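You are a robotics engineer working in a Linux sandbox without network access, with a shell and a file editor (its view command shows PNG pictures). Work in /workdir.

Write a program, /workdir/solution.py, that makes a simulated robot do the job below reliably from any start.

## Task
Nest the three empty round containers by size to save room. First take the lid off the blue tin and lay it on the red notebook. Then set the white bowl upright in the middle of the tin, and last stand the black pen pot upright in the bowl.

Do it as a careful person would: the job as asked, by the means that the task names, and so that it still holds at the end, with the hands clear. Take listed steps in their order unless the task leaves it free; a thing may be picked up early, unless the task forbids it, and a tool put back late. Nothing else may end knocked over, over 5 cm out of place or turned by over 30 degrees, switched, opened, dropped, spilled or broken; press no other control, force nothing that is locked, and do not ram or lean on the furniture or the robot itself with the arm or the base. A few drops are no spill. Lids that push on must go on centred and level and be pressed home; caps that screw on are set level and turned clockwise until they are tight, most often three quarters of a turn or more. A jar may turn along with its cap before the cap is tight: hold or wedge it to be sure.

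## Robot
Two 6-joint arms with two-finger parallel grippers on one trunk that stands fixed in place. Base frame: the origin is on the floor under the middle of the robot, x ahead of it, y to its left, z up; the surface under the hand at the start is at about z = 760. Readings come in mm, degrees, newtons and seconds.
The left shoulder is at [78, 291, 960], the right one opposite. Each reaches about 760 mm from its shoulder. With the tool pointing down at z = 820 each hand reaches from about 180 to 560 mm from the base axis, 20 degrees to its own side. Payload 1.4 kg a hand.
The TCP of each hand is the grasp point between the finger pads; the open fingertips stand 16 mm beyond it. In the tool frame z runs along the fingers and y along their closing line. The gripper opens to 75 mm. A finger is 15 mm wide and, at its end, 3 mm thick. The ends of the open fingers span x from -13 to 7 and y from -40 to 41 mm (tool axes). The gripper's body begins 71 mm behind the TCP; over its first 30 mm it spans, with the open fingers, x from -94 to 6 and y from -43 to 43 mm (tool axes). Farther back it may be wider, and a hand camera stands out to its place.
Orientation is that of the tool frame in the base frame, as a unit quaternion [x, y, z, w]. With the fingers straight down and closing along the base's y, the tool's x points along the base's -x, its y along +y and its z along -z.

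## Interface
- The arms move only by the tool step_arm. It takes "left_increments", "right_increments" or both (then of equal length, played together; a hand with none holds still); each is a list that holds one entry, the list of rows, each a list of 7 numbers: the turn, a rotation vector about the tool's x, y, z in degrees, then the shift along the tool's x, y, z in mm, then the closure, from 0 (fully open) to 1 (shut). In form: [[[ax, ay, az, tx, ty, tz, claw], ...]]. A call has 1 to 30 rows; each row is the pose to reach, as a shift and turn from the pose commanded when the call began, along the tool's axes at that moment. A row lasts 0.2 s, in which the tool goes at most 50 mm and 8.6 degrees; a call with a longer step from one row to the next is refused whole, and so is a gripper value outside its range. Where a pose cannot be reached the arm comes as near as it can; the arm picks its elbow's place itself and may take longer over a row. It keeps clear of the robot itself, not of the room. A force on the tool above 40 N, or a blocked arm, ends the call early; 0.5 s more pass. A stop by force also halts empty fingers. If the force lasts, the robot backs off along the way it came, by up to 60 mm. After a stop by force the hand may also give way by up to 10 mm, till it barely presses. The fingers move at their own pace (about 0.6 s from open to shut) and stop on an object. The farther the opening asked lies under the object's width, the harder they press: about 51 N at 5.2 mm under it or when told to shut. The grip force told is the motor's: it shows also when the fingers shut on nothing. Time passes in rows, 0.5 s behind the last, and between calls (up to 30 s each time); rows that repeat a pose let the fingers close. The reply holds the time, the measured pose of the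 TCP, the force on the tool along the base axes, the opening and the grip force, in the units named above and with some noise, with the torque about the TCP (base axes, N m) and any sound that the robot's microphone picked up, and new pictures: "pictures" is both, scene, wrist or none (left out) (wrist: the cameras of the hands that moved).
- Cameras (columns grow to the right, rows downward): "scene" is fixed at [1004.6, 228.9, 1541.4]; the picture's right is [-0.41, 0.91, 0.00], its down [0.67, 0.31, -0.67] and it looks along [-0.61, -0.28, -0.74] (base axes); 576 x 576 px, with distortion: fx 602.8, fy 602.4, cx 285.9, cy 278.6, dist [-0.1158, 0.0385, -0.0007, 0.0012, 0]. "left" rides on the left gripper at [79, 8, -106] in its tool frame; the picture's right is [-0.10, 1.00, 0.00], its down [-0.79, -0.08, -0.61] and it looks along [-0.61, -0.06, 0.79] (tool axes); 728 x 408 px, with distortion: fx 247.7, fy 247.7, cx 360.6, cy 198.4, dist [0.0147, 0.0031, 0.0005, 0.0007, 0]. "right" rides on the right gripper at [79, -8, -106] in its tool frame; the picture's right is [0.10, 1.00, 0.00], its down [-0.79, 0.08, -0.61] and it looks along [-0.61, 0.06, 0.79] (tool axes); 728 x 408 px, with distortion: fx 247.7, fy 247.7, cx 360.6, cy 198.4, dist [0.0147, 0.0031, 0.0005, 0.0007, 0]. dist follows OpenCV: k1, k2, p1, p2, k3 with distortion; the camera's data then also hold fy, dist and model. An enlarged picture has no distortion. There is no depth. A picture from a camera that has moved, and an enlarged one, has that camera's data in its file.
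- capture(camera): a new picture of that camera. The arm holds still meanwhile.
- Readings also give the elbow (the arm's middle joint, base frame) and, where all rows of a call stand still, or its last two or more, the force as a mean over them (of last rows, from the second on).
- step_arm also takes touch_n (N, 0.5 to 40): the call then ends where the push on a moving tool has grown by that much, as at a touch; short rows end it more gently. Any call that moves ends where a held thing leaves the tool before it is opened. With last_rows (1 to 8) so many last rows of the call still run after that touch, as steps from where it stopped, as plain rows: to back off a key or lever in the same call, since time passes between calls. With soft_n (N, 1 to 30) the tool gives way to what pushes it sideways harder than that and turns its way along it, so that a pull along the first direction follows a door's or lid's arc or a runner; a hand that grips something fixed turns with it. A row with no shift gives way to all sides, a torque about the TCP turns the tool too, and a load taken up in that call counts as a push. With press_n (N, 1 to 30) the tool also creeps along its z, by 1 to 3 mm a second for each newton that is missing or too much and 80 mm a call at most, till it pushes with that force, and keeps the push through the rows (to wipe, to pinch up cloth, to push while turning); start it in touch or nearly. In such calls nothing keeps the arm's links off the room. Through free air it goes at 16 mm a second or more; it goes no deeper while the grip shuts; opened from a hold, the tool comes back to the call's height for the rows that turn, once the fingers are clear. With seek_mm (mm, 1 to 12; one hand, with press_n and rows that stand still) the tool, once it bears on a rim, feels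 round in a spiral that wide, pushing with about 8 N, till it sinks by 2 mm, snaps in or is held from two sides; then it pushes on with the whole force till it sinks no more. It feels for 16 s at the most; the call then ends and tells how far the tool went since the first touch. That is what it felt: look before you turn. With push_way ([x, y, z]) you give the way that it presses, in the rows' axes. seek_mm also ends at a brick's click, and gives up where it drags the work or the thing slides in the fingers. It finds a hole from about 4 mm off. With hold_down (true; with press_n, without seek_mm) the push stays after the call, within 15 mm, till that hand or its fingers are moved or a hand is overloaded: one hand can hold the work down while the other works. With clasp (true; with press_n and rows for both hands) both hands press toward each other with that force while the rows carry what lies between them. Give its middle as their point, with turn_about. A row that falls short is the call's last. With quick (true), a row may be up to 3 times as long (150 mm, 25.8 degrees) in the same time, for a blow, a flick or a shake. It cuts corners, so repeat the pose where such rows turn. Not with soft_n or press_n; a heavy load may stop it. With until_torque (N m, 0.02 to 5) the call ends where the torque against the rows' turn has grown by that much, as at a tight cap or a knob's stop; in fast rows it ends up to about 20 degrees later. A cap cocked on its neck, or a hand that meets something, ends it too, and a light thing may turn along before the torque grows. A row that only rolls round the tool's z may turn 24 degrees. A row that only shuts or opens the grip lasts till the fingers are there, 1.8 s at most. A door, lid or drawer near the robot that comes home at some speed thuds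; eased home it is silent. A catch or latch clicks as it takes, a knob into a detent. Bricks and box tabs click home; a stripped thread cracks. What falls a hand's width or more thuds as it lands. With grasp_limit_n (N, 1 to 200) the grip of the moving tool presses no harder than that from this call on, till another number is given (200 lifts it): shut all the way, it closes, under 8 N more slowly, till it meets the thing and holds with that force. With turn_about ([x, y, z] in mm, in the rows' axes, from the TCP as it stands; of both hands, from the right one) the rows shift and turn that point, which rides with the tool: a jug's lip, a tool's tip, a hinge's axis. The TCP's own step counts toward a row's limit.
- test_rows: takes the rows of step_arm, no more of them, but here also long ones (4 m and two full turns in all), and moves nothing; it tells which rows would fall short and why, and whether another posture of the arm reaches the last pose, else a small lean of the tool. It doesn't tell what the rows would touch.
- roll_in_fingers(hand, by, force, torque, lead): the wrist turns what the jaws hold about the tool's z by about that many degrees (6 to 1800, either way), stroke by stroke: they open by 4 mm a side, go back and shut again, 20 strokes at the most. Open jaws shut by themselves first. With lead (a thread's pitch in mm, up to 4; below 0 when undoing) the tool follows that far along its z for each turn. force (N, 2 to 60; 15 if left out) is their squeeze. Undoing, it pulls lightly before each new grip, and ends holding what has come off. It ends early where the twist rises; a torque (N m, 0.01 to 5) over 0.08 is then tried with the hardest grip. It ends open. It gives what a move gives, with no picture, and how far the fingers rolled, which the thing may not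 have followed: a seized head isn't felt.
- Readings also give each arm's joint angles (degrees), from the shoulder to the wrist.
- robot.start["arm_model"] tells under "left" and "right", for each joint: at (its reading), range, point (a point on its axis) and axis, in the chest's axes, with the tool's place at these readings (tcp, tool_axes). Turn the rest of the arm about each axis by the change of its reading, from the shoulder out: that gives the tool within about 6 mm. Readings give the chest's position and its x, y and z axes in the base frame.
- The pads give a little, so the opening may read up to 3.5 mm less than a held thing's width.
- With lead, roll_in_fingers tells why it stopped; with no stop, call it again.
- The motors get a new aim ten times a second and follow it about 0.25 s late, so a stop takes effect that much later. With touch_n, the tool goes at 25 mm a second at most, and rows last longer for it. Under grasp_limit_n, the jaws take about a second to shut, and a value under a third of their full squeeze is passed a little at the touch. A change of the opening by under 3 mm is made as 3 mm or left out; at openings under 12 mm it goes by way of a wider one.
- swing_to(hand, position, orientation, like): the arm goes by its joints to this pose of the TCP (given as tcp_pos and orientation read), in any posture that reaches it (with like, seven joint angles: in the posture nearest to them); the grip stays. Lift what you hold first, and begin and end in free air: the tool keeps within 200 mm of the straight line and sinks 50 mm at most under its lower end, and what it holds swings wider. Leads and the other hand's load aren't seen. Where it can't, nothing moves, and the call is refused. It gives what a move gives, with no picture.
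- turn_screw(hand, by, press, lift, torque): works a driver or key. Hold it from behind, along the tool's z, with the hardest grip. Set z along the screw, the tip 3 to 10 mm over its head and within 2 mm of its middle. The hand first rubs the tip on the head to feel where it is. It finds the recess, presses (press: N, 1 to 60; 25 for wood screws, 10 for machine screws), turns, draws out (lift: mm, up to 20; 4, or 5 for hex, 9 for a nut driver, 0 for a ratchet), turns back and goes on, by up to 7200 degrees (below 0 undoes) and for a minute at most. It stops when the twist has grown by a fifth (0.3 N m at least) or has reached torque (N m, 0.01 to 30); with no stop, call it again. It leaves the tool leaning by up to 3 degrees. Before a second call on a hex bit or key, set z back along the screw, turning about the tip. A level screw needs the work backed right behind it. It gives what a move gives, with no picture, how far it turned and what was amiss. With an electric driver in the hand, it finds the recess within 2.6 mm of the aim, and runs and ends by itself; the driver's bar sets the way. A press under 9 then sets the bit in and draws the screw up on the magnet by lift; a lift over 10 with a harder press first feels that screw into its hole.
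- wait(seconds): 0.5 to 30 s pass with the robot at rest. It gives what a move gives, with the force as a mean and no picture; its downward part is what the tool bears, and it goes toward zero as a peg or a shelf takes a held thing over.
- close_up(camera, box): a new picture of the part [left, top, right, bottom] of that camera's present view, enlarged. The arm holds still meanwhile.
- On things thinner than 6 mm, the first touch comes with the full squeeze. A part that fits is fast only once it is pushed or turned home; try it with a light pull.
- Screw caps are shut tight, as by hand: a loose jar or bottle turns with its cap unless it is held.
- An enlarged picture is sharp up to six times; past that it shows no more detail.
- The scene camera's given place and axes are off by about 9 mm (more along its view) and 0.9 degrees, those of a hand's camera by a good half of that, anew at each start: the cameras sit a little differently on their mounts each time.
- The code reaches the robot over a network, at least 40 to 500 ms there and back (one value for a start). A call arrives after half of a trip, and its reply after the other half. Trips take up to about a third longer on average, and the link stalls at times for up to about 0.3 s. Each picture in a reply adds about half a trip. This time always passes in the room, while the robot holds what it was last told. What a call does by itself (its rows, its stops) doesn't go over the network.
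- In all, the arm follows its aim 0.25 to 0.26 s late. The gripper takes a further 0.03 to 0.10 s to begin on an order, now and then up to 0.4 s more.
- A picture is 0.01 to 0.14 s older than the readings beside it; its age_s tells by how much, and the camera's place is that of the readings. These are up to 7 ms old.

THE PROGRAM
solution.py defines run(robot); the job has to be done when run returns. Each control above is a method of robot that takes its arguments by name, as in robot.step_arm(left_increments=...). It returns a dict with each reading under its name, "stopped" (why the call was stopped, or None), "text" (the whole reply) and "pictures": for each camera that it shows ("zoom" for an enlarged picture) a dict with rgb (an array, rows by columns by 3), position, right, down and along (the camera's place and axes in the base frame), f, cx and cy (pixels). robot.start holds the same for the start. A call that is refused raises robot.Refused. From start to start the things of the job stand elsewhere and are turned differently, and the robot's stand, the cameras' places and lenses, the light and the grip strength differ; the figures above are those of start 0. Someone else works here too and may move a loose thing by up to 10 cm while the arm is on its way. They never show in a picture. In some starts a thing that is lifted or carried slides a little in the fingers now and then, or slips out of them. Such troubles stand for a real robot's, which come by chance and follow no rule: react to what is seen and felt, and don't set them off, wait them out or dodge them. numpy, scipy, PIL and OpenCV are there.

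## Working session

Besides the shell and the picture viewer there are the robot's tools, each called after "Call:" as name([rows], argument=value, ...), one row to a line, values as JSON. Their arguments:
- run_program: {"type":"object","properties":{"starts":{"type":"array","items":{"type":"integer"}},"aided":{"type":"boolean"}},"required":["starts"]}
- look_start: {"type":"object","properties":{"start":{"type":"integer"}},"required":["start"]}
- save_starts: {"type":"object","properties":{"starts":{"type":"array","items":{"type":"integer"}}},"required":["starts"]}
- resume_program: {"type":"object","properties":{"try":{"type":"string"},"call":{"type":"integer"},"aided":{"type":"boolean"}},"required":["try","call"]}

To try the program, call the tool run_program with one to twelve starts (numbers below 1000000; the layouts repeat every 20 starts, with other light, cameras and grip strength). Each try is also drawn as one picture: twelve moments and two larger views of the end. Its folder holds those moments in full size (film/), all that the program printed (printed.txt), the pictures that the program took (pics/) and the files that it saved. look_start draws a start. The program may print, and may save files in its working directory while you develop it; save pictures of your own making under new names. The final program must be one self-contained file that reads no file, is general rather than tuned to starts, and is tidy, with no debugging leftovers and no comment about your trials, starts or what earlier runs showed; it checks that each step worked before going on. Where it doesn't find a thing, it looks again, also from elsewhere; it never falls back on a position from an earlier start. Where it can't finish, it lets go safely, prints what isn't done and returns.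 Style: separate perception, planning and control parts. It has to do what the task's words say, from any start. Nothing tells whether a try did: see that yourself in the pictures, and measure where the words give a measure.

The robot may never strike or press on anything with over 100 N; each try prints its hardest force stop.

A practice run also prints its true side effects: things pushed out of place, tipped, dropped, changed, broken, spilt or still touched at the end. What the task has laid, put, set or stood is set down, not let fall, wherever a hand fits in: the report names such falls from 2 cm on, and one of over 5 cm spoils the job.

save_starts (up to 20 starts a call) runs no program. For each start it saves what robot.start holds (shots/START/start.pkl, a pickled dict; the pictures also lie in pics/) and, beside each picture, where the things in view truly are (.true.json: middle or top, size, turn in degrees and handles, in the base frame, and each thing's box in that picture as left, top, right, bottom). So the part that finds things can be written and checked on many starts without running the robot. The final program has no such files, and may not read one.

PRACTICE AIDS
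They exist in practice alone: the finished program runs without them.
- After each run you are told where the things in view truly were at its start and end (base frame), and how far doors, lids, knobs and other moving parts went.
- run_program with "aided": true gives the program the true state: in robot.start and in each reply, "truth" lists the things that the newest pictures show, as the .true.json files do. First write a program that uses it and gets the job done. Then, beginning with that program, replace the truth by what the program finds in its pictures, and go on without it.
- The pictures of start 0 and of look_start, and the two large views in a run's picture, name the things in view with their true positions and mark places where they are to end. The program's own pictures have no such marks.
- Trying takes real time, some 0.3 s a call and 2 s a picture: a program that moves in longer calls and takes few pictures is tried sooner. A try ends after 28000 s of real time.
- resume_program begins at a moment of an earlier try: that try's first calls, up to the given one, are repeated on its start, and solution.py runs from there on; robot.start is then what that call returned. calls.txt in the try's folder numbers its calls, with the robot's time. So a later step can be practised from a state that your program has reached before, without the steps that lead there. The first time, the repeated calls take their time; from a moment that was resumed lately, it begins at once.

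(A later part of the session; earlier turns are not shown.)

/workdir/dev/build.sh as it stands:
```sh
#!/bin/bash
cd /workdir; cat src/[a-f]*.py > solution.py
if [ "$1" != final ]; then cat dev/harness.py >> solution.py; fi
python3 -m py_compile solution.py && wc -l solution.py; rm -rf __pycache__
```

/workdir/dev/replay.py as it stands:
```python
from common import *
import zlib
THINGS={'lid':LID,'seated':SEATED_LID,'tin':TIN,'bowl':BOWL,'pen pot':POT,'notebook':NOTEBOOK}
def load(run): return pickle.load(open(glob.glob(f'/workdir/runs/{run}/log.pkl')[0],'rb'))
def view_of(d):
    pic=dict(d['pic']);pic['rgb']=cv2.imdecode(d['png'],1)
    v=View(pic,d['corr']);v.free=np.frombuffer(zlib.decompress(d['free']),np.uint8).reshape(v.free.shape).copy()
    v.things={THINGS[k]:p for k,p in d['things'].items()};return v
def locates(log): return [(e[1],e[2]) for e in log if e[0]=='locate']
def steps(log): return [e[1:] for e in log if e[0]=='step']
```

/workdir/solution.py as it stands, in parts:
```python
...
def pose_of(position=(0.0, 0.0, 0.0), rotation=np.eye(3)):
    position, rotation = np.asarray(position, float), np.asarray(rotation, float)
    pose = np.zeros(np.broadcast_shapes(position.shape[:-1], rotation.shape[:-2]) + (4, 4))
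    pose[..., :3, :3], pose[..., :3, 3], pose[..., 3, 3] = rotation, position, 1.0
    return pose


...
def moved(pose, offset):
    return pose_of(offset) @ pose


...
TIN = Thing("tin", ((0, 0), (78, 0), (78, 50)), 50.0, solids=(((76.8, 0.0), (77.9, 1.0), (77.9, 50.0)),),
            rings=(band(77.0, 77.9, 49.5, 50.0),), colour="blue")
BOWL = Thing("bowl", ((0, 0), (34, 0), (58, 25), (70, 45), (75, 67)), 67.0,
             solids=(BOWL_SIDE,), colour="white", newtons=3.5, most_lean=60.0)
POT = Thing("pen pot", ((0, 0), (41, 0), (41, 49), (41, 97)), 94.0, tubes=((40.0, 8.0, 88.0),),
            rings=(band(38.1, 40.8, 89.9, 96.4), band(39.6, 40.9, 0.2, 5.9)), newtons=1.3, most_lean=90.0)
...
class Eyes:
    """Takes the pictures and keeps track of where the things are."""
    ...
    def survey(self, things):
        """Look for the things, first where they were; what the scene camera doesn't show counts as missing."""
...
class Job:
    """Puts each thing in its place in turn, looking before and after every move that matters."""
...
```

```bash
cd /workdir && dev/build.sh && cat dev/resume.py >> solution.py && cat >> solution.py <<'EOF'

Job.ROUNDS=6
_run3=run
def run(robot):
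    i1=Job.__init__
    def init(s,r):
        i1(s,r);s.poses[BOWL]=moved(s.poses[TIN],7*Z);s.poses[POT]=pose_of((520.,-190.,866.))
    Job.__init__=init
    l1=Eyes._level
    def lev(s,shapes):
        l1(s,[x for x in shapes if x is TIN]);s.poses[BOWL]=moved(s.poses[TIN],7*Z);s.survey(Job.THINGS)
    Eyes._level=lev
    _run3(robot)
EOF
python3 -m py_compile solution.py; rm -rf __pycache__; sed -n 126,131p runs/029_start134/calls.txt
```

```text
1661 solution.py
126 270.4 s step_arm
127 272.6 s step_arm
128 273.8 s swing_to
129 278.3 s step_arm
130 282.7 s step_arm
131 283.1 s close_up
```

Call:
resume_program(try="029_start134", call=130, aided=true)

```text
start 134: the program ran to its end; ended at 572 s after 121 calls; force stops 0; side effects: none; picture: runs/030_start134/film.png
truly, at the start (base frame, mm): notions tin middle [440.0, -73.0, 785.0], turned -135.0 degrees; notebook middle [363.0, -311.0, 767.0], turned -135.0 degrees; button bowl middle [518.0, 214.0, 794.0], turned 97.0 degrees; pen pot middle [614.0, -226.0, 809.0], turned -166.0 degrees; button bowl top [518.0, 214.0, 768.0], turned 97.0 degrees; clear ruler middle [286.0, -632.0, 762.0], turned 121.0 degrees; lid middle [440.0, -73.0, 813.0], turned -135.0 degrees; pattern paper middle [358.0, -681.0, 760.0], its own corners [[191.0, -404.0, 762.0], [164.0, -938.0, 761.0], [522.0, -959.0, 768.0], [546.0, -425.0, 764.0]], 100% lying open
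truly, at the end (base frame, mm): notions tin middle [438.0, -81.0, 785.0], turned -129.0 degrees; notebook middle [363.0, -311.0, 766.0], turned -135.0 degrees; button bowl middle [445.0, -83.0, 801.0], turned 95.0 degrees; pen pot middle [444.0, -83.0, 830.0], turned -105.0 degrees; button bowl top [445.0, -83.0, 775.0], turned 95.0 degrees; lid middle [363.0, -312.0, 790.0], turned 179.0 degrees; clear ruler middle [286.0, -632.0, 762.0], turned 121.0 degrees; pattern paper middle [358.0, -681.0, 760.0], its own corners [[191.0, -404.0, 762.0], [164.0, -938.0, 761.0], [522.0, -959.0, 768.0], [546.0, -425.0, 764.0]], 100% lying open
[62] Setback: the right arm stopped: it fell short.
[118] Done
calls 118 clock 566.7 real 717
```

```bash
cd /workdir; ls; ls dev src; cat dev/build.sh; grep -n "WRIST_ROOM" src/*.py; wc -l src/*.py
```

```text
dev
pics
runs
shots
solution.py
src
start0
dev:
a.png
b.png
build.sh
calib.py
calib2.py
col3.py
common.py
drops.py
ex1.py
ex2.py
ex3.py
ex4.py
fing.py
fing2.py
finger.pkl
flags.py
harness.py
kin0.py
kin1.py
lev_collect.py
lev_eval.py
lev_fit.py
lev_lid.py
lib0.py
m0.png
m12.png
m18.png
m6.png
mkdrops.py
mock.py
mont.py
old
poses.pkl
replay.py
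resume.py
shape.pkl
show.py
sum.py
t1.py
t10.py
t11.py
t115.py
t115b.py
t118.py
t12.py
t13.py
t14.py
t15.py
t16.py
t17.py
t18.py
t2.py
t20.py
t21.py
t22.py
t23.py
t24.py
t25.py
t3.py
t4.py
t5.py
t6.py
t7.py
t8.py
t9.py
things0.py
tincol.py
tincol2.py
v2
v3
v4
v5
v5_before
v6
v7
w.png

src:
a1_head.py
a2_things.py
b_perc.py
b_z_eyes.py
c_kin.py
d_plan.py
e_ctrl.py
f_job.py
#!/bin/bash
cd /workdir; cat src/[a-f]*.py > solution.py
if [ "$1" != final ]; then cat dev/harness.py >> solution.py; fi
python3 -m py_compile solution.py && wc -l solution.py; rm -rf __pycache__
src/d_plan.py:158:    MARGIN, WRIST_ROOM = 32.0, 80.0
src/d_plan.py:177:        cramped = Obstacles(poses).distances(place(np.concatenate([forearm, wrist]))).min(0) < self.WRIST_ROOM
  105 src/a1_head.py
   81 src/a2_things.py
  465 src/b_perc.py
  159 src/b_z_eyes.py
  113 src/c_kin.py
  253 src/d_plan.py
  152 src/e_ctrl.py
  255 src/f_job.py
 1583 total
```

```bash
cd /workdir; cat src/d_plan.py src/f_job.py
```

```text
FINGER_OUTLINE = np.array([(7.0, -70.0), (7.0, 16.0), (-6.0, 16.0), (-50.0, -36.0)])
FINGER_BALLS = np.array([(x, side * y, z, radius) for side in (-1, 1) for x, y, z, radius in (
    (0, 18, 9, 9), (-8, 20, -14, 16), (-14, 26, -45, 22), (-45, 26, -52, 20), (-76, 28, -67, 19))], float)
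BODY_BALLS = np.array([(-17, -22, -82, 26), (-17, 22, -82, 26), (-71, -22, -82, 26), (-71, 22, -82, 26),
                       (-44, 0, -115, 38), (-44, 0, -160, 40),
                       (10, 0, -122, 12), (35, 0, -121, 12), (60, 0, -120, 14), (86, 0, -115, 24)], float)
TOOL_BALLS = np.vstack([FINGER_BALLS, BODY_BALLS])
FINGERS_DOWN = turn(Y, 180.0)


def carried_balls(thing, hold):
    """Small balls, in the tool frame, over the surface of a held thing."""
    points = thing.surface(hold)
    return np.c_[points, np.full(len(points), 3.0)]


def arm_balls(kinematics, tool):
    """Balls, in the base frame, that cover an arm from its elbow to its fingertips."""
    elbow, forearm, wrist, _ = kinematics.frames(kinematics.joints(tool))
    links = [place(elbow) + share * (place(forearm) - place(elbow)) for share in np.linspace(0, 1, 7)]
    links += [place(wrist), place(wrist) + 55.0 * wrist[..., :3, 2]]
    centres = np.concatenate([transform(tool, TOOL_BALLS[:, :3]), np.stack(links, -2)], -2)
    return centres, np.r_[TOOL_BALLS[:, 3], np.full(len(links), 45.0)]


class Obstacles:
    """The table, the robot's own stand and the things, each as a footprint with a top."""

    PLATE_FRONT, PLATE_SIDE, PLATE_TOP = 186.0, 432.0, 877.0
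    COLUMNS = [(60.0, y, 55.0, 1400.0) for y in (-300.0, 0.0, 300.0)]

    def __init__(self, poses):
        discs = list(self.COLUMNS)
        for thing, pose in poses.items():
            points = thing.surface(pose)
            middle = (points[:, :2].min(0) + points[:, :2].max(0)) / 2
            discs.append((*middle, length(points[:, :2] - middle).max(), points[:, 2].max()))
        self.discs = np.array(discs)
        self.tops = np.r_[self.discs[:, 3], self.PLATE_TOP, TABLE_Z]

    def gaps(self, points):
        """The level distances from the points to each footprint; the table's comes last."""
        discs = np.maximum(length(points[..., None, :2] - self.discs[:, :2]) - self.discs[:, 2], 0.0)
        plate = np.hypot(np.maximum(points[..., 0] - self.PLATE_FRONT, 0.0),
                         np.maximum(np.abs(points[..., 1]) - self.PLATE_SIDE, 0.0))[..., None]
        return np.concatenate([discs, plate, np.zeros_like(plate)], -1)

    def distances(self, points):
        """How far each point is from the nearest obstacle."""
        return np.hypot(self.gaps(points), np.maximum(points[..., 2:] - self.tops, 0.0)).min(-1)

    def clearance(self, tools, balls):
        return (self.distances(transform(tools, balls[:, :3])) - balls[:, 3]).min(-1)

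    def lift(self, tools, balls, margin):
        """How far each tool pose has to rise for the balls to pass with that margin."""
        points = transform(tools, balls[:, :3])
        margins = np.r_[np.full(len(self.discs), margin), margin / 3, margin]
        room = (balls[:, 3:] + margins) ** 2 - self.gaps(points) ** 2
        rise = self.tops + np.sqrt(np.maximum(room, 0.0)) - points[..., 2:]
        return np.where(room > 0, rise, 0.0).max((-1, -2)).clip(0.0)


@dataclass(frozen=True)
class Pinch:
    """Where a thing is taken: its wall or knob goes between the finger pads, which may fall short by play."""
    radius: float
    height: float
    flare: float
    depth: float
    flat_depth: float
    opening: float
    release: float
    play: float
    tilts: tuple

    def tool(self, side, tilt):
        """The tool's pose in the thing's frame; tilt leans it about the closing line."""
        leaning = turn(Y, -tilt) @ FINGERS_DOWN
        steps = np.linspace(0, 1, 100)[:, None, None]
        edge = (FINGER_OUTLINE[:-1] + steps * np.diff(FINGER_OUTLINE, axis=0)).reshape(-1, 2)
        ahead, _, up = transform(leaning, np.insert(edge, 1, 0.0, axis=1)).T
        depth = self.depth + (self.flat_depth - self.depth) * (tilt / 70.0) ** 2
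        level = up.min() + depth
        span = ahead[up <= level]
        return (pose_of((0.0, side * self.radius, self.height)) @ turn(X, -side * self.flare)
                @ pose_of((-(span.min() + span.max()) / 2, 0.0, -level)) @ leaning)


PINCHES = {
    LID: Pinch(0.0, 30.5, 0.0, 10.0, 10.0, opening=50.0, release=42.0, play=3.0,
               tilts=(0, 8, 15, 22, 30, 40, 50, 60)),
    BOWL: Pinch(73.0, 67.0, 16.0, 18.0, 17.0, opening=45.0, release=22.0, play=10.0,
                tilts=(-20, -10, 0, 10, 20, 30, 37, 44, 51, 58, 65)),
    POT: Pinch(39.5, 96.5, 0.0, 20.0, 14.0, opening=40.0, release=26.0, play=6.0,
               tilts=(-30, -15, 0, 10, 20, 30, 35, 40, 45, 50, 55, 60, 64, 68, 72, 76)),
}


def goal_of(thing, poses):
    """Where the thing belongs, given where its seat is; the lid has to come down clear of the robot's plate."""
    seat = poses[SEATS[thing]]
    if thing is LID:
        return pose_of(np.maximum(place(seat), (Obstacles.PLATE_FRONT + 102.0, -np.inf, NOTEBOOK_TOP)))
    return pose_of(place(seat) + SEAT_HEIGHTS[thing] * Z)


def tucked_in(goal, seat, tool):
    """The goal moved on toward the middle of its seat, below the robot's plate, as far as the tool stays clear."""
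    shifts = np.linspace(0.0, 1.0, 11)[:, None] * (place(seat) - place(goal))
    clear = Obstacles({}).clearance(moved(tool, shifts[1:]), TOOL_BALLS) > 20.0
    return moved(goal, shifts[np.cumprod(clear).sum()])


def is_in_place(thing, poses):
    pose, goal = poses[thing], goal_of(thing, poses)
    aside = min(level_distance(pose, goal), level_distance(pose, poses[SEATS[thing]]))
    return aside < (30.0 if thing is LID else 10.0) and abs(place(pose)[2] - place(goal)[2]) < 7.0 and lean(pose) < 6.0


def apart_from(poses, pose):
    """The things other than those that stand at that pose, or under it."""
    return {thing: other for thing, other in poses.items() if level_distance(other, pose) > 45.0}


def spare_spots(thing, near, poses, ground):
    """Free places for the thing, first those near that pose and among points known to be on the table."""
    points = np.vstack([grid(TABLE_REACH, 25.0) + TABLE_MIDDLE, ground]) * (1.0, 1.0, 0.0) + TABLE_Z * Z
    points = points[Obstacles(without(poses, thing)).gaps(points)[:, :-1].min(1) > max(thing.wall)[0] + 15.0]
    hull = cv2.convexHull(np.float32(ground)[:, :2].copy())
    outside = np.array([max(-cv2.pointPolygonTest(hull, (float(x), float(y)), True), 0.0) for x, y, _ in points])
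    return pose_of(points[np.argsort(length(points - place(near)) + 12.0 * outside)[:25]])


def standing_off(tool, up, back, axis=Z):
    """The tool drawn off a thing with that axis: up between the finger pads, and back."""
    closing = tool[..., :3, 1]
    return moved(tool, up * unit(axis - (closing @ axis)[..., None] * closing) - back * tool[..., :3, 2])


@dataclass(frozen=True)
class Grasp:
    hand: str
    tool: np.ndarray
    cost: float

    def is_like(self, other):
        step = inverse(self.tool) @ other.tool
        return self.hand == other.hand and length(place(step)) < 15.0 and length(turn_vector(step)) < 10.0


class Planner:
    """Chooses hands, grasps and ways from the poses of the things."""

    HEADINGS = turn(Z, np.arange(0.0, 360.0, 7.5))
    NOD = pose_of((79.0, 0.0, -106.0)) @ turn(Y, 8.0) @ pose_of((-79.0, 0.0, 106.0))
    MARGIN, WRIST_ROOM = 32.0, 80.0

    def __init__(self, start):
        self.arms = {hand: Kinematics(hand, start) for hand in HANDS}
        self.eye = np.asarray(start["pictures"]["scene"]["position"], float)

    @classmethod
    def stations(cls, tool, axis):
        """Where the hand stops to look on its way to a thing with that axis: from afar, and from close by."""
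        return standing_off(tool, 40.0, 85.0, axis) @ cls.NOD, standing_off(tool, 36.0, 4.0, axis)

    def _strain(self, hand, tools, stations, thing, pose, poses, leeway=0.0):
        """The cost of working from these tool poses, by way of the stations; infinite where it can't be done."""
        arm, stops = self.arms[hand], np.stack([tools, *stations])
        slack, joints = arm.slack(stops).min(0), arm.joints(stops)
        clear = np.minimum(Obstacles(apart_from(poses, pose)).clearance(tools, FINGER_BALLS),
                           Obstacles(poses).clearance(tools, BODY_BALLS))
        touches = Obstacles(without(poses, thing)).clearance(tools, FINGER_BALLS) < -leeway
        _, forearm, wrist, _ = arm.frames(joints)
        cramped = Obstacles(poses).distances(place(np.concatenate([forearm, wrist]))).min(0) < self.WRIST_ROOM
        cost = (6.0 * np.exp(-np.maximum(slack, 0.0) / 6.0) + 6.0 * np.exp(-np.maximum(clear, 0.0) / 10.0)
                + (joints[0, :, 4] / 70.0) ** 2 + 0.3 * (joints[0, :, 5] / 100.0) ** 2)
        return np.where((slack > 0.5) & (clear > 3.0 - leeway) & ~touches & ~cramped, cost, np.inf)

    def _hidden(self, hand, tools, points):
        """The share of the points that the arm would hide from the scene camera."""
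        centres, radii = arm_balls(self.arms[hand], tools)
        offsets = centres - self.eye
        along = offsets @ unit(points - self.eye).T
        return (np.sum(offsets ** 2, -1)[..., None] - along ** 2 < radii[:, None] ** 2).any(-2).mean(-1)

    def _setting_down(self, hand, thing, tool, goal, poses, leeway=0.0):
        """The tool's poses with the thing at the goal, one for each heading, and their costs."""
        tools, others = goal @ self.HEADINGS @ tool, without(poses, thing)
        entry = Obstacles(others).lift(goal, carried_balls(thing, np.eye(4)), self.MARGIN)
        cost = self._strain(hand, tools, [moved(tools, max(entry, 45.0) * Z)], thing, goal, others, leeway)
        rim = transform(goal, revolve([max(thing.wall)], 16)[:, 0])
        return tools, cost + 5.0 * self._hidden(hand, tools, rim) ** 2

    def grasps(self, thing, poses, goal):
        """Grasps that also serve for setting the thing down at the goal, the best first."""
        pinch, found = PINCHES[thing], []
        for hand, arm in self.arms.items():
            for side in (-1, 1) if pinch.radius else (1,):
                for tilt in pinch.tilts:
                    tool = pinch.tool(side, tilt)
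                    picks = poses[thing] @ self.HEADINGS @ tool
                    stations = *self.stations(picks, poses[thing][:3, 2]), moved(picks, 30.0 * Z)
                    picking = self._strain(hand, picks, stations, thing, poses[thing], poses)
                    if not np.isfinite(picking).any():
                        continue
                    spots, setting = self._setting_down(hand, thing, tool, goal, poses)
                    travel = arm.joints(picks)[:, None, 3:] - arm.joints(spots)[None, :, 3:]
                    cost = picking + (setting + (length(travel) / 100.0) ** 2).min(1)
                    best = int(np.argmin(cost))
                    if np.isfinite(cost[best]):
                        found.append(Grasp(hand, picks[best], cost[best] + (tilt / 30.0) ** 2))
        return sorted(found, key=lambda grasp: grasp.cost)

    def carry(self, hand, thing, hold, tool, goal, poses):
        """The way that takes a held thing from that tool pose to over the goal, or None."""
        arm = self.arms[hand]
        spots, cost = self._setting_down(hand, thing, inverse(hold), goal, poses, leeway=9.0)
        cost = cost + (length((arm.joints(spots) - arm.joints(tool))[:, 3:]) / 100.0) ** 2
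        for index in np.argsort(cost)[:min(6, np.isfinite(cost).sum())]:
            way = self.route(hand, tool, spots[index], without(poses, thing), carried_balls(thing, hold))
            if way is not None:
                return way
        return None

    def route(self, hand, first, last, poses, load=None):
        """Tool poses from first to last, as high as it takes to pass over what is in the way."""
        arm, obstacles = self.arms[hand], Obstacles(poses)
        balls = TOOL_BALLS if load is None else np.vstack([TOOL_BALLS, load])
        shares = np.linspace(0.0, 1.0, 41)
        straight = blend(first, last, shares)
        across = unit(np.cross(Z, place(last) - place(first)))
        arch = np.sin(np.pi * shares)[:, None] * across
        ways = [(moved(straight, bow * arch), abs(bow) / 5.0) for bow in (0, -50, 50, -100, 100)]
        start, end = arm.joints(first), arm.joints(last)
        ways.append((arm.pose(start + shares[:, None] * (end - start)), -10.0 if load is None else 60.0))
        least = min(arm.slack(first), arm.slack(last), 0.5) - 1.5
        best, best_cost = None, np.inf
        for way, cost in ways:
            run = np.r_[0.0, np.cumsum(np.maximum(length(np.diff(place(way), axis=0)), 2.0))]
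            ramp, low = 0.7 * np.maximum(np.abs(run[:, None] - run) - 25.0, 0.0), way
            for _ in range(3):
                rise = (obstacles.lift(way, balls, self.MARGIN) - ramp).max(1).clip(0.0)
                way = arm.drawn_in(moved(way, rise[:, None] * Z))
            detour = length(place(way) - place(low))
            cost += detour.mean() + 5.0 * level_distance(way, low).max()
            sound = (arm.slack(way).min() >= least and np.abs(np.diff(arm.joints(way), axis=0)).max() < 25.0
                     and detour.max() < 250.0 and obstacles.lift(way, balls, self.MARGIN / 2).max() < 3.0)
            if sound and cost < best_cost:
                best, best_cost = way, cost
        return best


@dataclass
class Load:
    """A thing in a hand; hold is its pose in the tool frame and origin the pose it was taken from."""
    thing: Thing
    arm: Arm
    hold: np.ndarray
    origin: np.ndarray
    setbacks: int = 0

    @property
    def pose(self):
        return self.arm.pose @ self.hold

    def upright_at(self, position):
        """The tool's pose that has the thing upright at that position."""
        return pose_of(position, aligned(self.pose, Z)[:3, :3]) @ inverse(self.hold)


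class Job:
    """Puts each thing in its place in turn, looking before and after every move that matters."""

    ROUNDS = 20
    THINGS = (LID, TIN, BOWL, POT, NOTEBOOK)

    def __init__(self, robot):
        self.planner = Planner(robot.start)
        self.arms = {hand: Arm(robot, self.planner.arms[hand]) for hand in HANDS}
        self.eyes = Eyes(robot, self.arms)
        self.poses, self.ground = self.eyes.poses, []
        self.load, self.tried, self.fallen = None, [], set()

    def run(self):
        for _ in range(self.ROUNDS):
            try:
                if self.advance():
                    print("Done: the lid lies on the notebook, the bowl stands in the tin and the pen pot in the bowl.")
                    return
            except Setback as setback:
                print(f"Setback: {setback}.")
        self.give_up()

    def undone(self):
        """The things that are not seen in their places, or have only fallen there."""
        return [thing for thing, seat in SEATS.items()
                if self.eyes.looks(thing) in self.eyes.missing or thing in self.fallen
                or thing not in self.poses or seat not in self.poses or not is_in_place(thing, self.poses)]

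    def advance(self):
        """Do the next step, or go on with the one that was cut short; tells whether all is done."""
        if self.load is not None:
            self.load.setbacks += 1
            self.watch_load()
            self.eyes.survey([thing for thing in self.THINGS if thing is not self.load.thing])
            if self.load.setbacks > 1 or SEATS[self.load.thing] in self.eyes.missing:
                self.put_aside()
        if self.load is None:
            self.look_around()
            if not self.undone():
                return True
            thing = self.undone()[0]
            if self.eyes.looks(thing) in self.eyes.missing or len(self.poses) < len(self.THINGS):
                raise Setback(f"the {self.eyes.missing[0].name} is not to be seen")
            if thing is BOWL and is_over_its_seat(POT, self.poses[POT], self.poses):
                self.pick_up(POT, spare_spots(POT, self.poses[POT], self.poses, self.ground)[0])
                self.put_aside()
                return False
            self.fallen.discard(thing)
            self.pick_up(thing, goal_of(thing, self.poses))
        self.set_down(goal_of(self.load.thing, self.poses), SEATS[self.load.thing])
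        return False

    def give_up(self):
        for action in (self.put_aside, self.lower_and_let_go, self.look_around):
            try:
                action()
            except Setback as setback:
                print(f"Setback: {setback}.")
        for thing in self.undone():
            print(f"Not done: the {thing.name} is not in its place at the {SEATS[thing].name}.")

    def travel(self, arm, tool):
        way = self.planner.route(arm.hand, arm.pose, tool, self.poses)
        if way is None:
            raise Setback(f"the {arm.hand} arm finds no way")
        arm.follow(way, 32.0)

    def clear_hands(self):
        for arm in self.arms.values():
            if length(place(arm.kinematics.rest()) - place(arm.pose)) > 40.0:
                arm.opening = arm.opening or 35.0
                self.travel(arm, arm.kinematics.rest())

    def look_around(self):
        """With the hands clear, find every thing; the hands' cameras help where the scene camera fails."""
        self.clear_hands()
        self.eyes.survey(self.THINGS)
        if self.eyes.missing:
            self.eyes.survey(self.THINGS)
        for shape in self.eyes.missing:
            for point in self.eyes.whereabouts(shape):
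                self.look_for(shape, point)
        self.ground += [place(pose) for pose in self.poses.values()]

    def look_for(self, shape, point):
        """As long as the shape is missing, have the nearer hand's camera search that part of the table."""
        arm = min(self.arms.values(), key=lambda arm: length(arm.kinematics.base - point))
        for outlook in arm.kinematics.outlooks(point):
            if shape in self.eyes.missing and self.planner.route(arm.hand, arm.pose, outlook, self.poses) is not None:
                self.travel(arm, outlook)
                self.eyes.search_by_hand(shape, arm)
        self.clear_hands()

    def sight(self, arm, thing, spread, within):
        """Find the thing in the hand's camera, and learn from that where the hand truly is."""
        shape, known, view = self.eyes.looks(thing), self.poses[thing], self.eyes.wrist(arm)
        sighting = locate(view, shape, known, spread)
        if not sighting or length(shape.middle(sighting.pose) - shape.middle(known)) > within:
            raise Setback(f"the {thing.name} is not where it was")
        arm.learn(shape, inverse(arm.pose) @ sighting.pose, known, view.noise(place(known)), afresh=True)

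    def choose_grasp(self, thing, goal):
        """The best grasp that its hand finds a way to; one that was tried before counts less."""
        grasps = self.planner.grasps(thing, self.poses, goal)
        for grasp in sorted(grasps, key=lambda grasp: grasp.cost + 1.5 * sum(map(grasp.is_like, self.tried))):
            look, _ = self.planner.stations(grasp.tool, self.poses[thing][:3, 2])
            if self.planner.route(grasp.hand, self.arms[grasp.hand].pose, look, self.poses) is not None:
                self.tried.append(grasp)
                return grasp
        self.eyes.failures.append(self.poses[thing])
        raise Setback(f"no hand can take the {thing.name} to its place")

    def pick_up(self, thing, goal):
        """Take the thing with a grasp that also serves for setting it down at the goal."""
        pose, grasp = self.poses[thing], self.choose_grasp(thing, goal)
        arm, tool = self.arms[grasp.hand], grasp.tool
        look, near = self.planner.stations(tool, pose[:3, 2])
        arm.opening = PINCHES[thing].opening
        self.travel(arm, look)
        stand_by = arm.joints
        try:
            self.sight(arm, thing, Eyes.UNSURE, 45.0)
            arm.settle(near, 20.0, 4.0)
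            stand_by = arm.joints
            self.sight(arm, thing, (4.0, 4.0, 1.5), 14.0)
            arm.settle(tool, 8.0, 3.0)
            self.sight(arm, thing, (3.0, 3.0, 1.2), 9.0)
            arm.settle(tool, 5.0, 2.0)
            nearest = arm.kinematics.drawn_in(tool)
            if arm.distance_to(nearest) > 5.0 or level_distance(nearest, tool) > PINCHES[thing].play:
                raise Setback(f"the {arm.hand} hand does not get to the {thing.name}")
            arm.set_fingers(0.0)
            if not arm.holds_something:
                raise Setback(f"the fingers missed the {thing.name}")
        except Setback:
            self.eyes.failures.append(pose)
            arm.set_fingers(PINCHES[thing].opening)
            arm.follow(arm.kinematics.pose(stand_by), 10.0)
            arm.kinematics.forget()
            raise
        self.load = Load(thing, arm, inverse(arm.pose) @ pose, pose)
        arm.bear(thing.newtons, place(self.load.hold @ pose_of(0.45 * thing.rim * Z)))
        arm.settle(moved(arm.pose, 25.0 * Z), 8.0, 8.0)
        self.watch_load()

    def watch_load(self, seat=None):
        """Measure how the thing sits in the hand and where it is; tells whether it was seen against its seat."""
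        load, arm, thing = self.load, self.load.arm, self.load.thing
        self.poses[thing] = load.pose
        if not arm.holds_something:
            self.load = None
            self.fallen.add(thing)
            arm.take_up_again()
            raise Setback(f"the {thing.name} is no longer in the hand")
        tool, wrist = arm.pose, self.eyes.wrist(arm)
        close = locate_held(wrist, thing, tool, load.hold)
        if close:
            load.hold = inverse(tool) @ close.pose
        around = [thing.surface(load.pose)] + ([seat.surface(self.poses[seat])] if seat in (TIN, BOWL) else [])
        scene = self.eyes.scene(np.vstack(around))
        far = locate(scene, thing, load.pose, (7.0, 7.0, 3.0)) or locate(scene, thing, load.pose, Eyes.UNSURE)
        if far:
            surprise = length(np.cross(place(far.pose) - place(load.pose), scene.axes[2])) > 12.0
            arm.learn(thing, load.hold, far.pose, scene.noise(place(far.pose)), afresh=surprise)
        self.poses[thing] = load.pose
        if seat is NOTEBOOK:
            self.eyes.search(NOTEBOOK, self.eyes.scene())
        if seat in (None, NOTEBOOK):
            return bool(close or far)
        from_afar = self.eyes.confirm(seat, Eyes.STANDING, scene) and bool(far)
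        known, wrist.things = self.poses[seat], {**self.poses, thing: tool @ load.hold}
        below = locate(wrist, seat, tool @ inverse(arm.pose) @ known, (3.0, 3.0, 1.0) if from_afar else Eyes.LOOSE)
        if below:
            arm.learn(seat, inverse(tool) @ below.pose, known, 6.0 * wrist.noise(place(known)), afresh=not from_afar)
            self.poses[thing] = load.pose
        return from_afar or bool(below)

    def set_down(self, goal, seat=None):
        """Carry the load to the goal, which follows its seat, and lower it in stages."""
        load, arm, thing = self.load, self.load.arm, self.load.thing
        way = self.planner.carry(arm.hand, thing, load.hold, arm.pose, goal, self.poses)
        if way is None:
            raise Setback(f"the {thing.name} can't be carried to its place")
        arm.follow(way, 16.0)
        seen = seat is None
        for height in (25.0, 8.0, -1.5):
            seen |= self.watch_load(seat)
            before, goal = goal, goal if seat is None else goal_of(thing, self.poses)
            if not seen or level_distance(goal, before) > 20.0:
                raise Setback(f"the {seat.name} is not where it was")
            if seat is NOTEBOOK and height < 0:
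                goal = tucked_in(goal, self.poses[seat], arm.reading)
            over = load.upright_at((*place(goal)[:2], place(load.pose)[2]))
            arm.settle(over, 8.0, 4.0 if height > 0 else 2.5)
            if height > 0:
                arm.settle(load.upright_at(place(goal) + height * Z), 10.0, 2.5)
            else:
                arm.follow(load.upright_at(place(goal) + height * Z), 3.0)
        self.watch_load()
        aside, above = 10.0 if seat in (TIN, BOWL) else 25.0, 16.0 if load.setbacks else 9.0
        if level_distance(load.pose, goal) > aside or place(load.pose)[2] > place(goal)[2] + above:
            raise Setback(f"the {thing.name} did not come to its place")
        self.let_go()

    def let_go(self):
        load, arm = self.load, self.load.arm
        arm.unload()
        self.poses[load.thing], self.load = load.pose, None
        arm.set_fingers(PINCHES[load.thing].release)
        arm.follow(standing_off(arm.pose, 40.0, 0.0), 10.0)

    def put_aside(self):
        """Set the load down on a free part of the table that the hand can reach."""
        load = self.load
        if load is None:
            return
        for spot in spare_spots(load.thing, load.origin, self.poses, self.ground):
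            if self.planner.carry(load.arm.hand, load.thing, load.hold, load.arm.pose, spot, self.poses) is not None:
                self.set_down(spot)
                return
        raise Setback(f"there is no place for the {load.thing.name}")

    def lower_and_let_go(self):
        """Put the load down on whatever is under it."""
        load = self.load
        if load is not None:
            floor = moved(load.arm.pose, -300.0 * Z)
            rise = Obstacles(without(self.poses, load.thing)).lift(floor, carried_balls(load.thing, load.hold), -2.0)
            load.arm.follow(moved(floor, rise * Z), 4.0)
            self.let_go()


def run(robot):
    Job(robot).run()
```

```bash
cd /workdir; cat src/a1_head.py src/a2_things.py src/e_ctrl.py; cat /tmp/cmp.py
```

```text
"""Nest the containers: lid onto the notebook, bowl into the tin, pen pot into the bowl.

Lengths are in mm, angles in degrees, poses are 4 x 4 matrices in the base frame.
A round thing's frame has its origin in the middle of its underside and z along its axis.
"""
from dataclasses import dataclass, field, replace

import cv2
import numpy as np
from scipy import linalg, ndimage
from scipy.spatial.transform import Rotation

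TABLE_Z = 760.0
HANDS = ("left", "right")


class Setback(Exception):
    """A step did not work out; the job looks again and starts that step anew."""


# ======================================================================================
# Geometry
# ======================================================================================

X, Y, Z = np.eye(3)


def pose_of(position=(0.0, 0.0, 0.0), rotation=np.eye(3)):
    position, rotation = np.asarray(position, float), np.asarray(rotation, float)
    pose = np.zeros(np.broadcast_shapes(position.shape[:-1], rotation.shape[:-2]) + (4, 4))
    pose[..., :3, :3], pose[..., :3, 3], pose[..., 3, 3] = rotation, position, 1.0
    return pose


def turn(axis, degrees=1.0):
    vectors = np.multiply.outer(np.asarray(degrees, float), axis)
    matrices = Rotation.from_rotvec(vectors.reshape(-1, 3), degrees=True).as_matrix()
    return pose_of(rotation=matrices.reshape(vectors.shape[:-1] + (3, 3)))


def turn_vector(pose):
    return Rotation.from_matrix(pose[..., :3, :3]).as_rotvec(degrees=True)


def inverse(pose):
    return np.linalg.inv(pose)


def place(pose):
    return pose[..., :3, 3]


def moved(pose, offset):
    return pose_of(offset) @ pose


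def transform(pose, points):
    return points @ np.swapaxes(pose[..., :3, :3], -1, -2) + place(pose)[..., None, :]


def length(vectors):
    return np.linalg.norm(vectors, axis=-1)


def level_distance(first, second):
    return length((place(first) - place(second))[..., :2])


def unit(vectors):
    return vectors / np.maximum(length(vectors), 1e-9)[..., None]


def angle_between(first, second):
    return np.degrees(np.arctan2(length(np.cross(first, second)), np.sum(first * second, -1)))


def lean(pose):
    return angle_between(pose[..., :3, 2], Z)


def aligned(pose, axis):
    """The pose turned the shortest way, about its origin, till its z lies along the axis."""
    swing = turn(unit(np.cross(pose[:3, 2], axis)), angle_between(pose[:3, 2], axis))
    return pose_of(place(pose), swing[:3, :3] @ pose[:3, :3])


def are_alike(first, second, distance, degrees):
    """Whether two poses have their origins and their z axes that close together."""
    return length(place(first) - place(second)) < distance and angle_between(first[:3, 2], second[:3, 2]) < degrees


def blend(first, last, shares):
    """Poses on the straight way between two poses."""
    shares = np.asarray(shares, float)
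    rotations = first @ turn(turn_vector(inverse(first) @ last), shares)
    positions = place(first) + np.multiply.outer(shares, place(last) - place(first))
    return pose_of(positions, rotations[..., :3, :3])


def revolve(profile, count):
    """Points on the surface that a list of (radius, height) sweeps about z."""
    profile = np.asarray(profile, float)
    angles = np.linspace(0.0, 2 * np.pi, count, endpoint=False)[:, None]
    return np.stack(np.broadcast_arrays(profile[:, 0] * np.cos(angles),
                                        profile[:, 0] * np.sin(angles), profile[:, 1]), -1)


# ======================================================================================
# The things
# ======================================================================================

@dataclass(frozen=True, eq=False)
class Thing:
    """A thing's shape. Profiles and sections are lists of (radius, height) about its z.

    wall is its shell and rim the height of its widest part. A camera sees edges around its
    solids, along both sides of its rings, at the flanks of its tubes and along its lines.
    Fallen, it may lean by up to most_lean.
    """
    name: str
    wall: tuple = ()
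    rim: float = 0.0
    solids: tuple = ()
    rings: tuple = ()
    tubes: tuple = ()
    lines: tuple = ()
    colour: str = "grey"
    newtons: float = 0.0
    most_lean: float = 0.0

    def middle(self, pose):
        """The middle of the rim when the thing has that pose."""
        return place(pose) + self.rim * pose[..., :3, 2]

    def surface(self, pose, count=20):
        return transform(pose, revolve(self.wall, count).reshape(-1, 3))


def band(inner, outer, low, high):
    return (inner, low), (outer, low), (outer, high), (inner, high)


LID_SEAT = 36.0
LID_TOP = ((80.2, 0.0), (80.2, 12.2), (79.7, 14.2), (78.3, 15.6), (76.4, 16.1))
LID_KNOB = ((6.0, 25.9), (8.8, 28.0), (9.5, 30.5), (8.8, 33.0), (7.0, 34.0))
BOWL_SIDE = ((34.0, 0.0), (51.0, 16.0), (55.0, 20.5), (58.4, 25.0), (62.1, 30.0), (65.3, 35.0), (67.9, 40.0),
             (70.1, 45.0), (71.8, 50.0), (73.1, 55.0), (74.2, 60.5), (75.0, 66.3), (74.7, 66.7))

LID = Thing("lid", ((80, 0), (80, 16), (10, 16), (10, 34), (0, 34)), 16.0,
            solids=(LID_TOP, LID_KNOB), colour="blue", newtons=0.65, most_lean=45.0)
SEATED_LID = replace(LID, solids=(((76.8, -LID_SEAT), (77.9, 1.0 - LID_SEAT)) + LID_TOP, LID_KNOB), most_lean=0.0)
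TIN = Thing("tin", ((0, 0), (78, 0), (78, 50)), 50.0, solids=(((76.8, 0.0), (77.9, 1.0), (77.9, 50.0)),),
            rings=(band(77.0, 77.9, 49.5, 50.0),), colour="blue")
BOWL = Thing("bowl", ((0, 0), (34, 0), (58, 25), (70, 45), (75, 67)), 67.0,
             solids=(BOWL_SIDE,), colour="white", newtons=3.5, most_lean=60.0)
POT = Thing("pen pot", ((0, 0), (41, 0), (41, 49), (41, 97)), 94.0, tubes=((40.0, 8.0, 88.0),),
            rings=(band(38.1, 40.8, 89.9, 96.4), band(39.6, 40.9, 0.2, 5.9)), newtons=1.3, most_lean=90.0)
NOTEBOOK = Thing("notebook", ((0, 0), (125, 0)))
NOTEBOOK_SIZE, NOTEBOOK_TOP = np.array([150.0, 210.0]), TABLE_Z + 13.0

LOOK_ALIKES = (LID, SEATED_LID, TIN, BOWL)
SEATS = {LID: NOTEBOOK, BOWL: TIN, POT: BOWL}
SEAT_HEIGHTS = {LID: 0.0, BOWL: 7.0, POT: 14.0}

FINGER_EDGE = np.array([(-28.3, 0.5, -13.1), (-17.8, -0.1, 0.0), (-9.1, -0.1, 9.7), (-4.7, -0.1, 14.4),
                        (5.3, 0.0, 14.8), (6.0, 2.6, 15.2), (5.8, 5.1, 2.8), (5.8, 7.7, -12.2),
                        (5.8, 11.9, -22.3), (5.6, 17.6, -35.3)])
FINGER_BASE = np.array([(7.0, 0.0, -70.0), (7.0, 30.0, -70.0), (-60.0, 0.0, -50.0), (-60.0, 22.0, -50.0)])


def standing_height(shape):
    return TABLE_Z + (LID_SEAT if shape is SEATED_LID else 0.0)


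def is_over_its_seat(thing, pose, poses):
    seat = SEATS.get(thing)
    return seat in poses and level_distance(pose, poses[seat]) < (85.0 if thing is LID else 45.0)


def without(poses, *things):
    return {thing: pose for thing, pose in poses.items() if thing not in things}


def both_fingers(points, opening):
    """Points of one finger, with y counted from its pad, on both fingers in the tool frame."""
    return tuple((points + opening / 2 * Y) * (1, side, 1) for side in (-1, 1))


# ======================================================================================
# Control
# ======================================================================================

def eased(rows):
    """Shares of a way, one for each row, that start and end gently."""
    return (1 - np.cos(np.pi * np.arange(1, rows + 1) / rows)) / 2


class Arm:
    """Moves one arm along poses, making up for the sag and the friction of its soft joints."""

    FRICTION = np.array([0.16, 0.52, 0.4, 0.3, 0.28, 0.26])
    DOWNWARD = np.array([0.0, 1.0, 1.0, -1.0, 0.0, 0.0])
    FULL_OPENING = 75.0
    ROWS = 28

    def __init__(self, robot, kinematics):
        self.robot, self.kinematics, self.hand = robot, kinematics, kinematics.hand
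        self.nominal = Kinematics(self.hand, robot.start)
        self._read(robot.start)
        self.aim, self.opening = self.reading, self.width
        self.way = np.zeros(6)
        self.bear()

    @property
    def pose(self):
        """Where the tool truly is, as far as that is known."""
        return self.kinematics.pose(self.joints)

    @property
    def holds_something(self):
        return self.opening == 0.0 and 1.0 < self.width < 26.0

    def bear(self, newtons=0.0, point=np.zeros(3)):
        """From now on, reckon with that weight at that point of the tool frame."""
        self.burden, self.trim = (newtons, point), np.zeros(6)

    def _read(self, reply):
        self.reply = reply
        self.reading = pose_of(reply[f"{self.hand}_tcp_pos"],
                               Rotation.from_quat(reply[f"{self.hand}_orientation"]).as_matrix())
        self.joints = self.nominal.joints(self.reading)
        self.width = float(reply[f"{self.hand}_gripper_width"])

    def _aim_for(self, joints):
        """The pose to command for the joints to come to those angles."""
        return self.nominal.pose(joints + self.trim + self.way * self.FRICTION - self.nominal.sag(joints, *self.burden))

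    def _paced(self, aims):
        """The same aims, with more between them where a step would be too long for one row."""
        paced, before = [], self.aim
        for aim in aims:
            step = inverse(before) @ aim
            count = int(max(length(place(step)) / 46.0, length(turn_vector(step)) / 8.0)) + 1
            paced += list(blend(before, aim, np.arange(1, count + 1) / count))
            before = aim
        return paced

    def _send(self, aims):
        aims = self._paced(aims)
        closure = float(np.clip(1.0 - self.opening / self.FULL_OPENING, 0.0, 1.0))
        for part in np.array_split(aims, (len(aims) - 1) // self.ROWS + 1):
            steps = inverse(self.aim) @ part
            rows = np.c_[turn_vector(steps), place(steps), np.full(len(steps), closure)].tolist()
            try:
                self._read(self.robot.step_arm(**{f"{self.hand}_increments": [rows]}))
            except self.robot.Refused as refusal:
                raise Setback(f"a move of the {self.hand} arm was refused: {refusal}") from refusal
            self.aim = part[-1]
            due = self.nominal.pose(self.nominal.joints(self.aim) + self.nominal.sag(self.joints, *self.burden))
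            fell_short = "out of reach" in self.reply["text"] or length(place(self.reading) - place(due)) > 40.0
            if self.reply["stopped"] or fell_short:
                reason = self.reply["stopped"] or "it fell short"
                self.take_up_again()
                raise Setback(f"the {self.hand} arm stopped: {reason}")

    def take_up_again(self):
        """After a stop or a slip the commanded pose is unknown: command the pose that was read."""
        self.bear(*self.burden if self.holds_something else ())
        self.way = np.zeros(6)
        self.aim = self._aim_for(self.joints)
        try:
            self._read(self.robot.swing_to(
                hand=self.hand, position=place(self.aim).tolist(),
                orientation=Rotation.from_matrix(self.aim[:3, :3]).as_quat().tolist(),
                like=list(self.reply[f"{self.hand}_joint angles"])))
        except self.robot.Refused:
            self.aim = self.reading

    def _play(self, poses):
        joints = np.vstack([self.joints, self.kinematics.joints(self.kinematics.drawn_in(poses))])
        aims = []
        for before, after in zip(joints[:-1], joints[1:]):
            self.way = np.clip(self.way + (after - before) / 0.12, -1.0, 1.0)
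            aims.append(self._aim_for(after))
        self._send(aims + aims[-1:])

    def _run_up(self, joints):
        """Come to those angles anew from a little above, since the joints stick and slip in small moves."""
        self.way = np.where(self.DOWNWARD, self.DOWNWARD, np.clip((joints - self.joints) / 0.12, -1.0, 1.0))
        above, aim = self._aim_for(joints - self.DOWNWARD * (0.8 + 2 * self.FRICTION)), self._aim_for(joints)
        self._send([*blend(self.aim, above, eased(4)), above, *blend(above, aim, eased(8))])
        self.trim = np.clip(self.trim + 0.65 * self.nominal.damped(joints, joints - self.joints), -1.2, 1.2)

    def follow(self, poses, speed=30.0):
        """Go through the poses, easing in and out; speed is the longest step of a row."""
        poses = np.concatenate([self.pose[None], np.reshape(poses, (-1, 4, 4))])
        steps = inverse(poses[:-1]) @ poses[1:]
        bends = np.abs(np.diff(self.kinematics.joints(poses), axis=0)).max(1)
        effort = np.max([length(place(steps)), 5.5 * length(turn_vector(steps)), 6.0 * bends], 0) / speed
        run = np.r_[0.0, np.cumsum(effort + 1e-6)]
        calls = int(run[-1] * np.pi / 2 / (self.ROWS - 4)) + 1
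        shares = eased(int(run[-1] * np.pi / 2 / calls) + 2)
        for call in range(calls):
            at = np.interp((call + shares) / calls * run[-1], run, np.arange(len(run)))
            index = np.minimum(at.astype(int), len(steps) - 1)
            self._play(np.array([blend(poses[i], poses[i + 1], share) for i, share in zip(index, at - index)]))

    def distance_to(self, pose):
        """How far the tool is from the pose; a degree counts as 2 mm."""
        miss = inverse(pose) @ self.pose
        return max(length(place(miss)), 2.0 * length(turn_vector(miss)))

    def settle(self, pose, speed, within):
        """Go to the pose and correct what the readings say is still missing, asking less each time."""
        pose = self.kinematics.drawn_in(pose)
        if self.distance_to(pose) > 7.0:
            self.follow(pose, speed)
        for leniency in (0.0, 0.0, 0.5, 1.0, 1.5, 2.0, 2.5):
            if self.distance_to(pose) > within + leniency:
                self._run_up(self.kinematics.joints(pose))

    def set_fingers(self, opening):
        self.opening = opening
        self._send([self.aim] * 4)

    def unload(self):
        """Let the load sink onto what is under it, so that nothing springs when the fingers open."""
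        self.bear()
        self.way = np.zeros(6)
        for _ in range(4):
            before = self.reading
            self._send(blend(self.aim, before, [0.3, 0.7, 1.0, 1.0]))
            if length(place(self.reading) - place(before)) < 1.5:
                break

    def learn(self, thing, relative, known, noise, afresh=False):
        """Take in that a thing, seen so relative to the tool, has the known pose."""
        self.kinematics.learn(self.joints, thing, relative, known, noise, afresh)
import sys;sys.path.insert(0,'/workdir/dev')
from replay import *
rng=np.random.default_rng(1);n=0;diff=0;lost=0;none=0
def best(pl,th,poses,room):
    Planner.WRIST_ROOM=room;g=pl.grasps(th,poses,goal_of(th,poses));return g[0] if g else None
for s in range(20):
    st=start(s);pl=Planner(st);T=truth(st)
    P={k:tpose(st,k) for k in (TIN,BOWL,POT)};P[LID]=moved(P[TIN],LID_SEAT*Z);P[NOTEBOOK]=pose_of(T['notebook']['centre'][:2]+[773.])
    for th in (LID,BOWL,POT):
        for k in range(1 if th is LID else 9):
            Q=dict(P)
            if k:
                a=k*np.pi/4;Q[th]=moved(P[th],90*np.array([np.cos(a),np.sin(a),0]))
                if Obstacles(without(Q,th)).gaps(place(Q[th])[None])[0,:-1].min()<max(th.wall)[0]+5: continue
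            a,b=best(pl,th,Q,0.),best(pl,th,Q,80.);n+=1
            if a is None: none+=1;print('none anyway',s,th.name,place(Q[th]))
            elif b is None: lost+=1;print('LOST',s,th.name,place(Q[th]))
            elif not a.is_like(b): diff+=1;print('diff',s,th.name,k,round(a.cost,1),round(b.cost,1))
        P[th]=goal_of(th,P)
print(n,'cases',diff,'changed',lost,'lost',none,'none anyway')
for d,call in (('029_start134',150),('029_start134',211),('029_start135',137)):
    x=[x for m,x in locates(load(d)) if m==call][0];poses={THINGS[k]:p for k,p in x['things'].items()};pl=Planner(start(int(d[-3:])%20))
    for room in (0.,80.):
        Planner.WRIST_ROOM=room;g=pl.grasps(POT,poses,goal_of(POT,poses));print(d,call,room,len(g),[round(float(y.cost),1) for y in g[:3]])
```

```bash
cd /workdir; sed -e 's/80\.)/90.)/g' /tmp/cmp.py > /tmp/cmp90.py; time python3 /tmp/cmp90.py 2>&1 | tail -30
```

```text
none anyway 0 pen pot [808.6 -16.4 760. ]
none anyway 0 pen pot [ 808.6 -143.6  760. ]
none anyway 0 pen pot [835. -80. 760.]
none anyway 1 pen pot [790.   4. 760.]
none anyway 2 bowl [796.6  34.4 760. ]
none anyway 2 bowl [823.  98. 760.]
none anyway 2 pen pot [784.6 -72.4 760. ]
none anyway 2 pen pot [ 811. -136.  760.]
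none anyway 6 pen pot [784.6 -46.4 760. ]
none anyway 6 pen pot [ 811. -110.  760.]
none anyway 7 bowl [777. -11. 760.]
none anyway 12 pen pot [ 789.6 -123.4  760. ]
none anyway 12 pen pot [ 816. -187.  760.]
none anyway 13 bowl [770.  22. 760.]
none anyway 16 bowl [781.   6. 760.]
none anyway 17 bowl [767.6  -6.6 760. ]
none anyway 17 bowl [794.  57. 760.]
none anyway 18 pen pot [ 832.6 -124.4  760. ]
none anyway 18 pen pot [ 832.6 -251.6  760. ]
none anyway 18 pen pot [ 859. -188.  760.]
368 cases 0 changed 0 lost 20 none anyway
029_start134 150 0.0 20 [6.4, 6.4, 6.5]
029_start134 150 90.0 10 [6.9, 7.6, 7.7]
029_start134 211 0.0 19 [7.0, 7.2, 7.2]
029_start134 211 90.0 10 [7.3, 7.4, 8.0]
029_start135 137 0.0 9 [7.0, 7.1, 7.2]
029_start135 137 90.0 5 [10.8, 10.9, 11.2]
real	3m13.948s
user	3m11.950s
sys	0m0.351s
```

```bash
cd /workdir; sed -i 's/MARGIN, WRIST_ROOM = 32.0, 80.0/MARGIN, WRIST_ROOM = 32.0, 90.0/' src/d_plan.py; dev/build.sh final; awk 'length>120' solution.py | wc -l; grep -nE "pickle|truth|open\(|imwrite|imread|np\.save|np\.load|start0|TODO|debug" solution.py; python3 -m pyflakes solution.py 2>&1 | head; mkdir -p dev/v8; cp solution.py dev/v8/; cp -r src dev/v8/; grep -n "print(" solution.py; grep -n "^# [A-Z]" solution.py; md5sum solution.py
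```

```text
1583 solution.py
0
python3.13: No module named pyflakes
1366:                    print("Done: the lid lies on the notebook, the bowl stands in the tin and the pen pot in the bowl.")
1369:                print(f"Setback: {setback}.")
1407:                print(f"Setback: {setback}.")
1409:            print(f"Not done: the {thing.name} is not in its place at the {SEATS[thing].name}.")
22:# Geometry
109:# The things
190:# Perception
814:# Planning
1180:# Control
2dd6f678fba0527edae5dad3ec0ece96  solution.py
```

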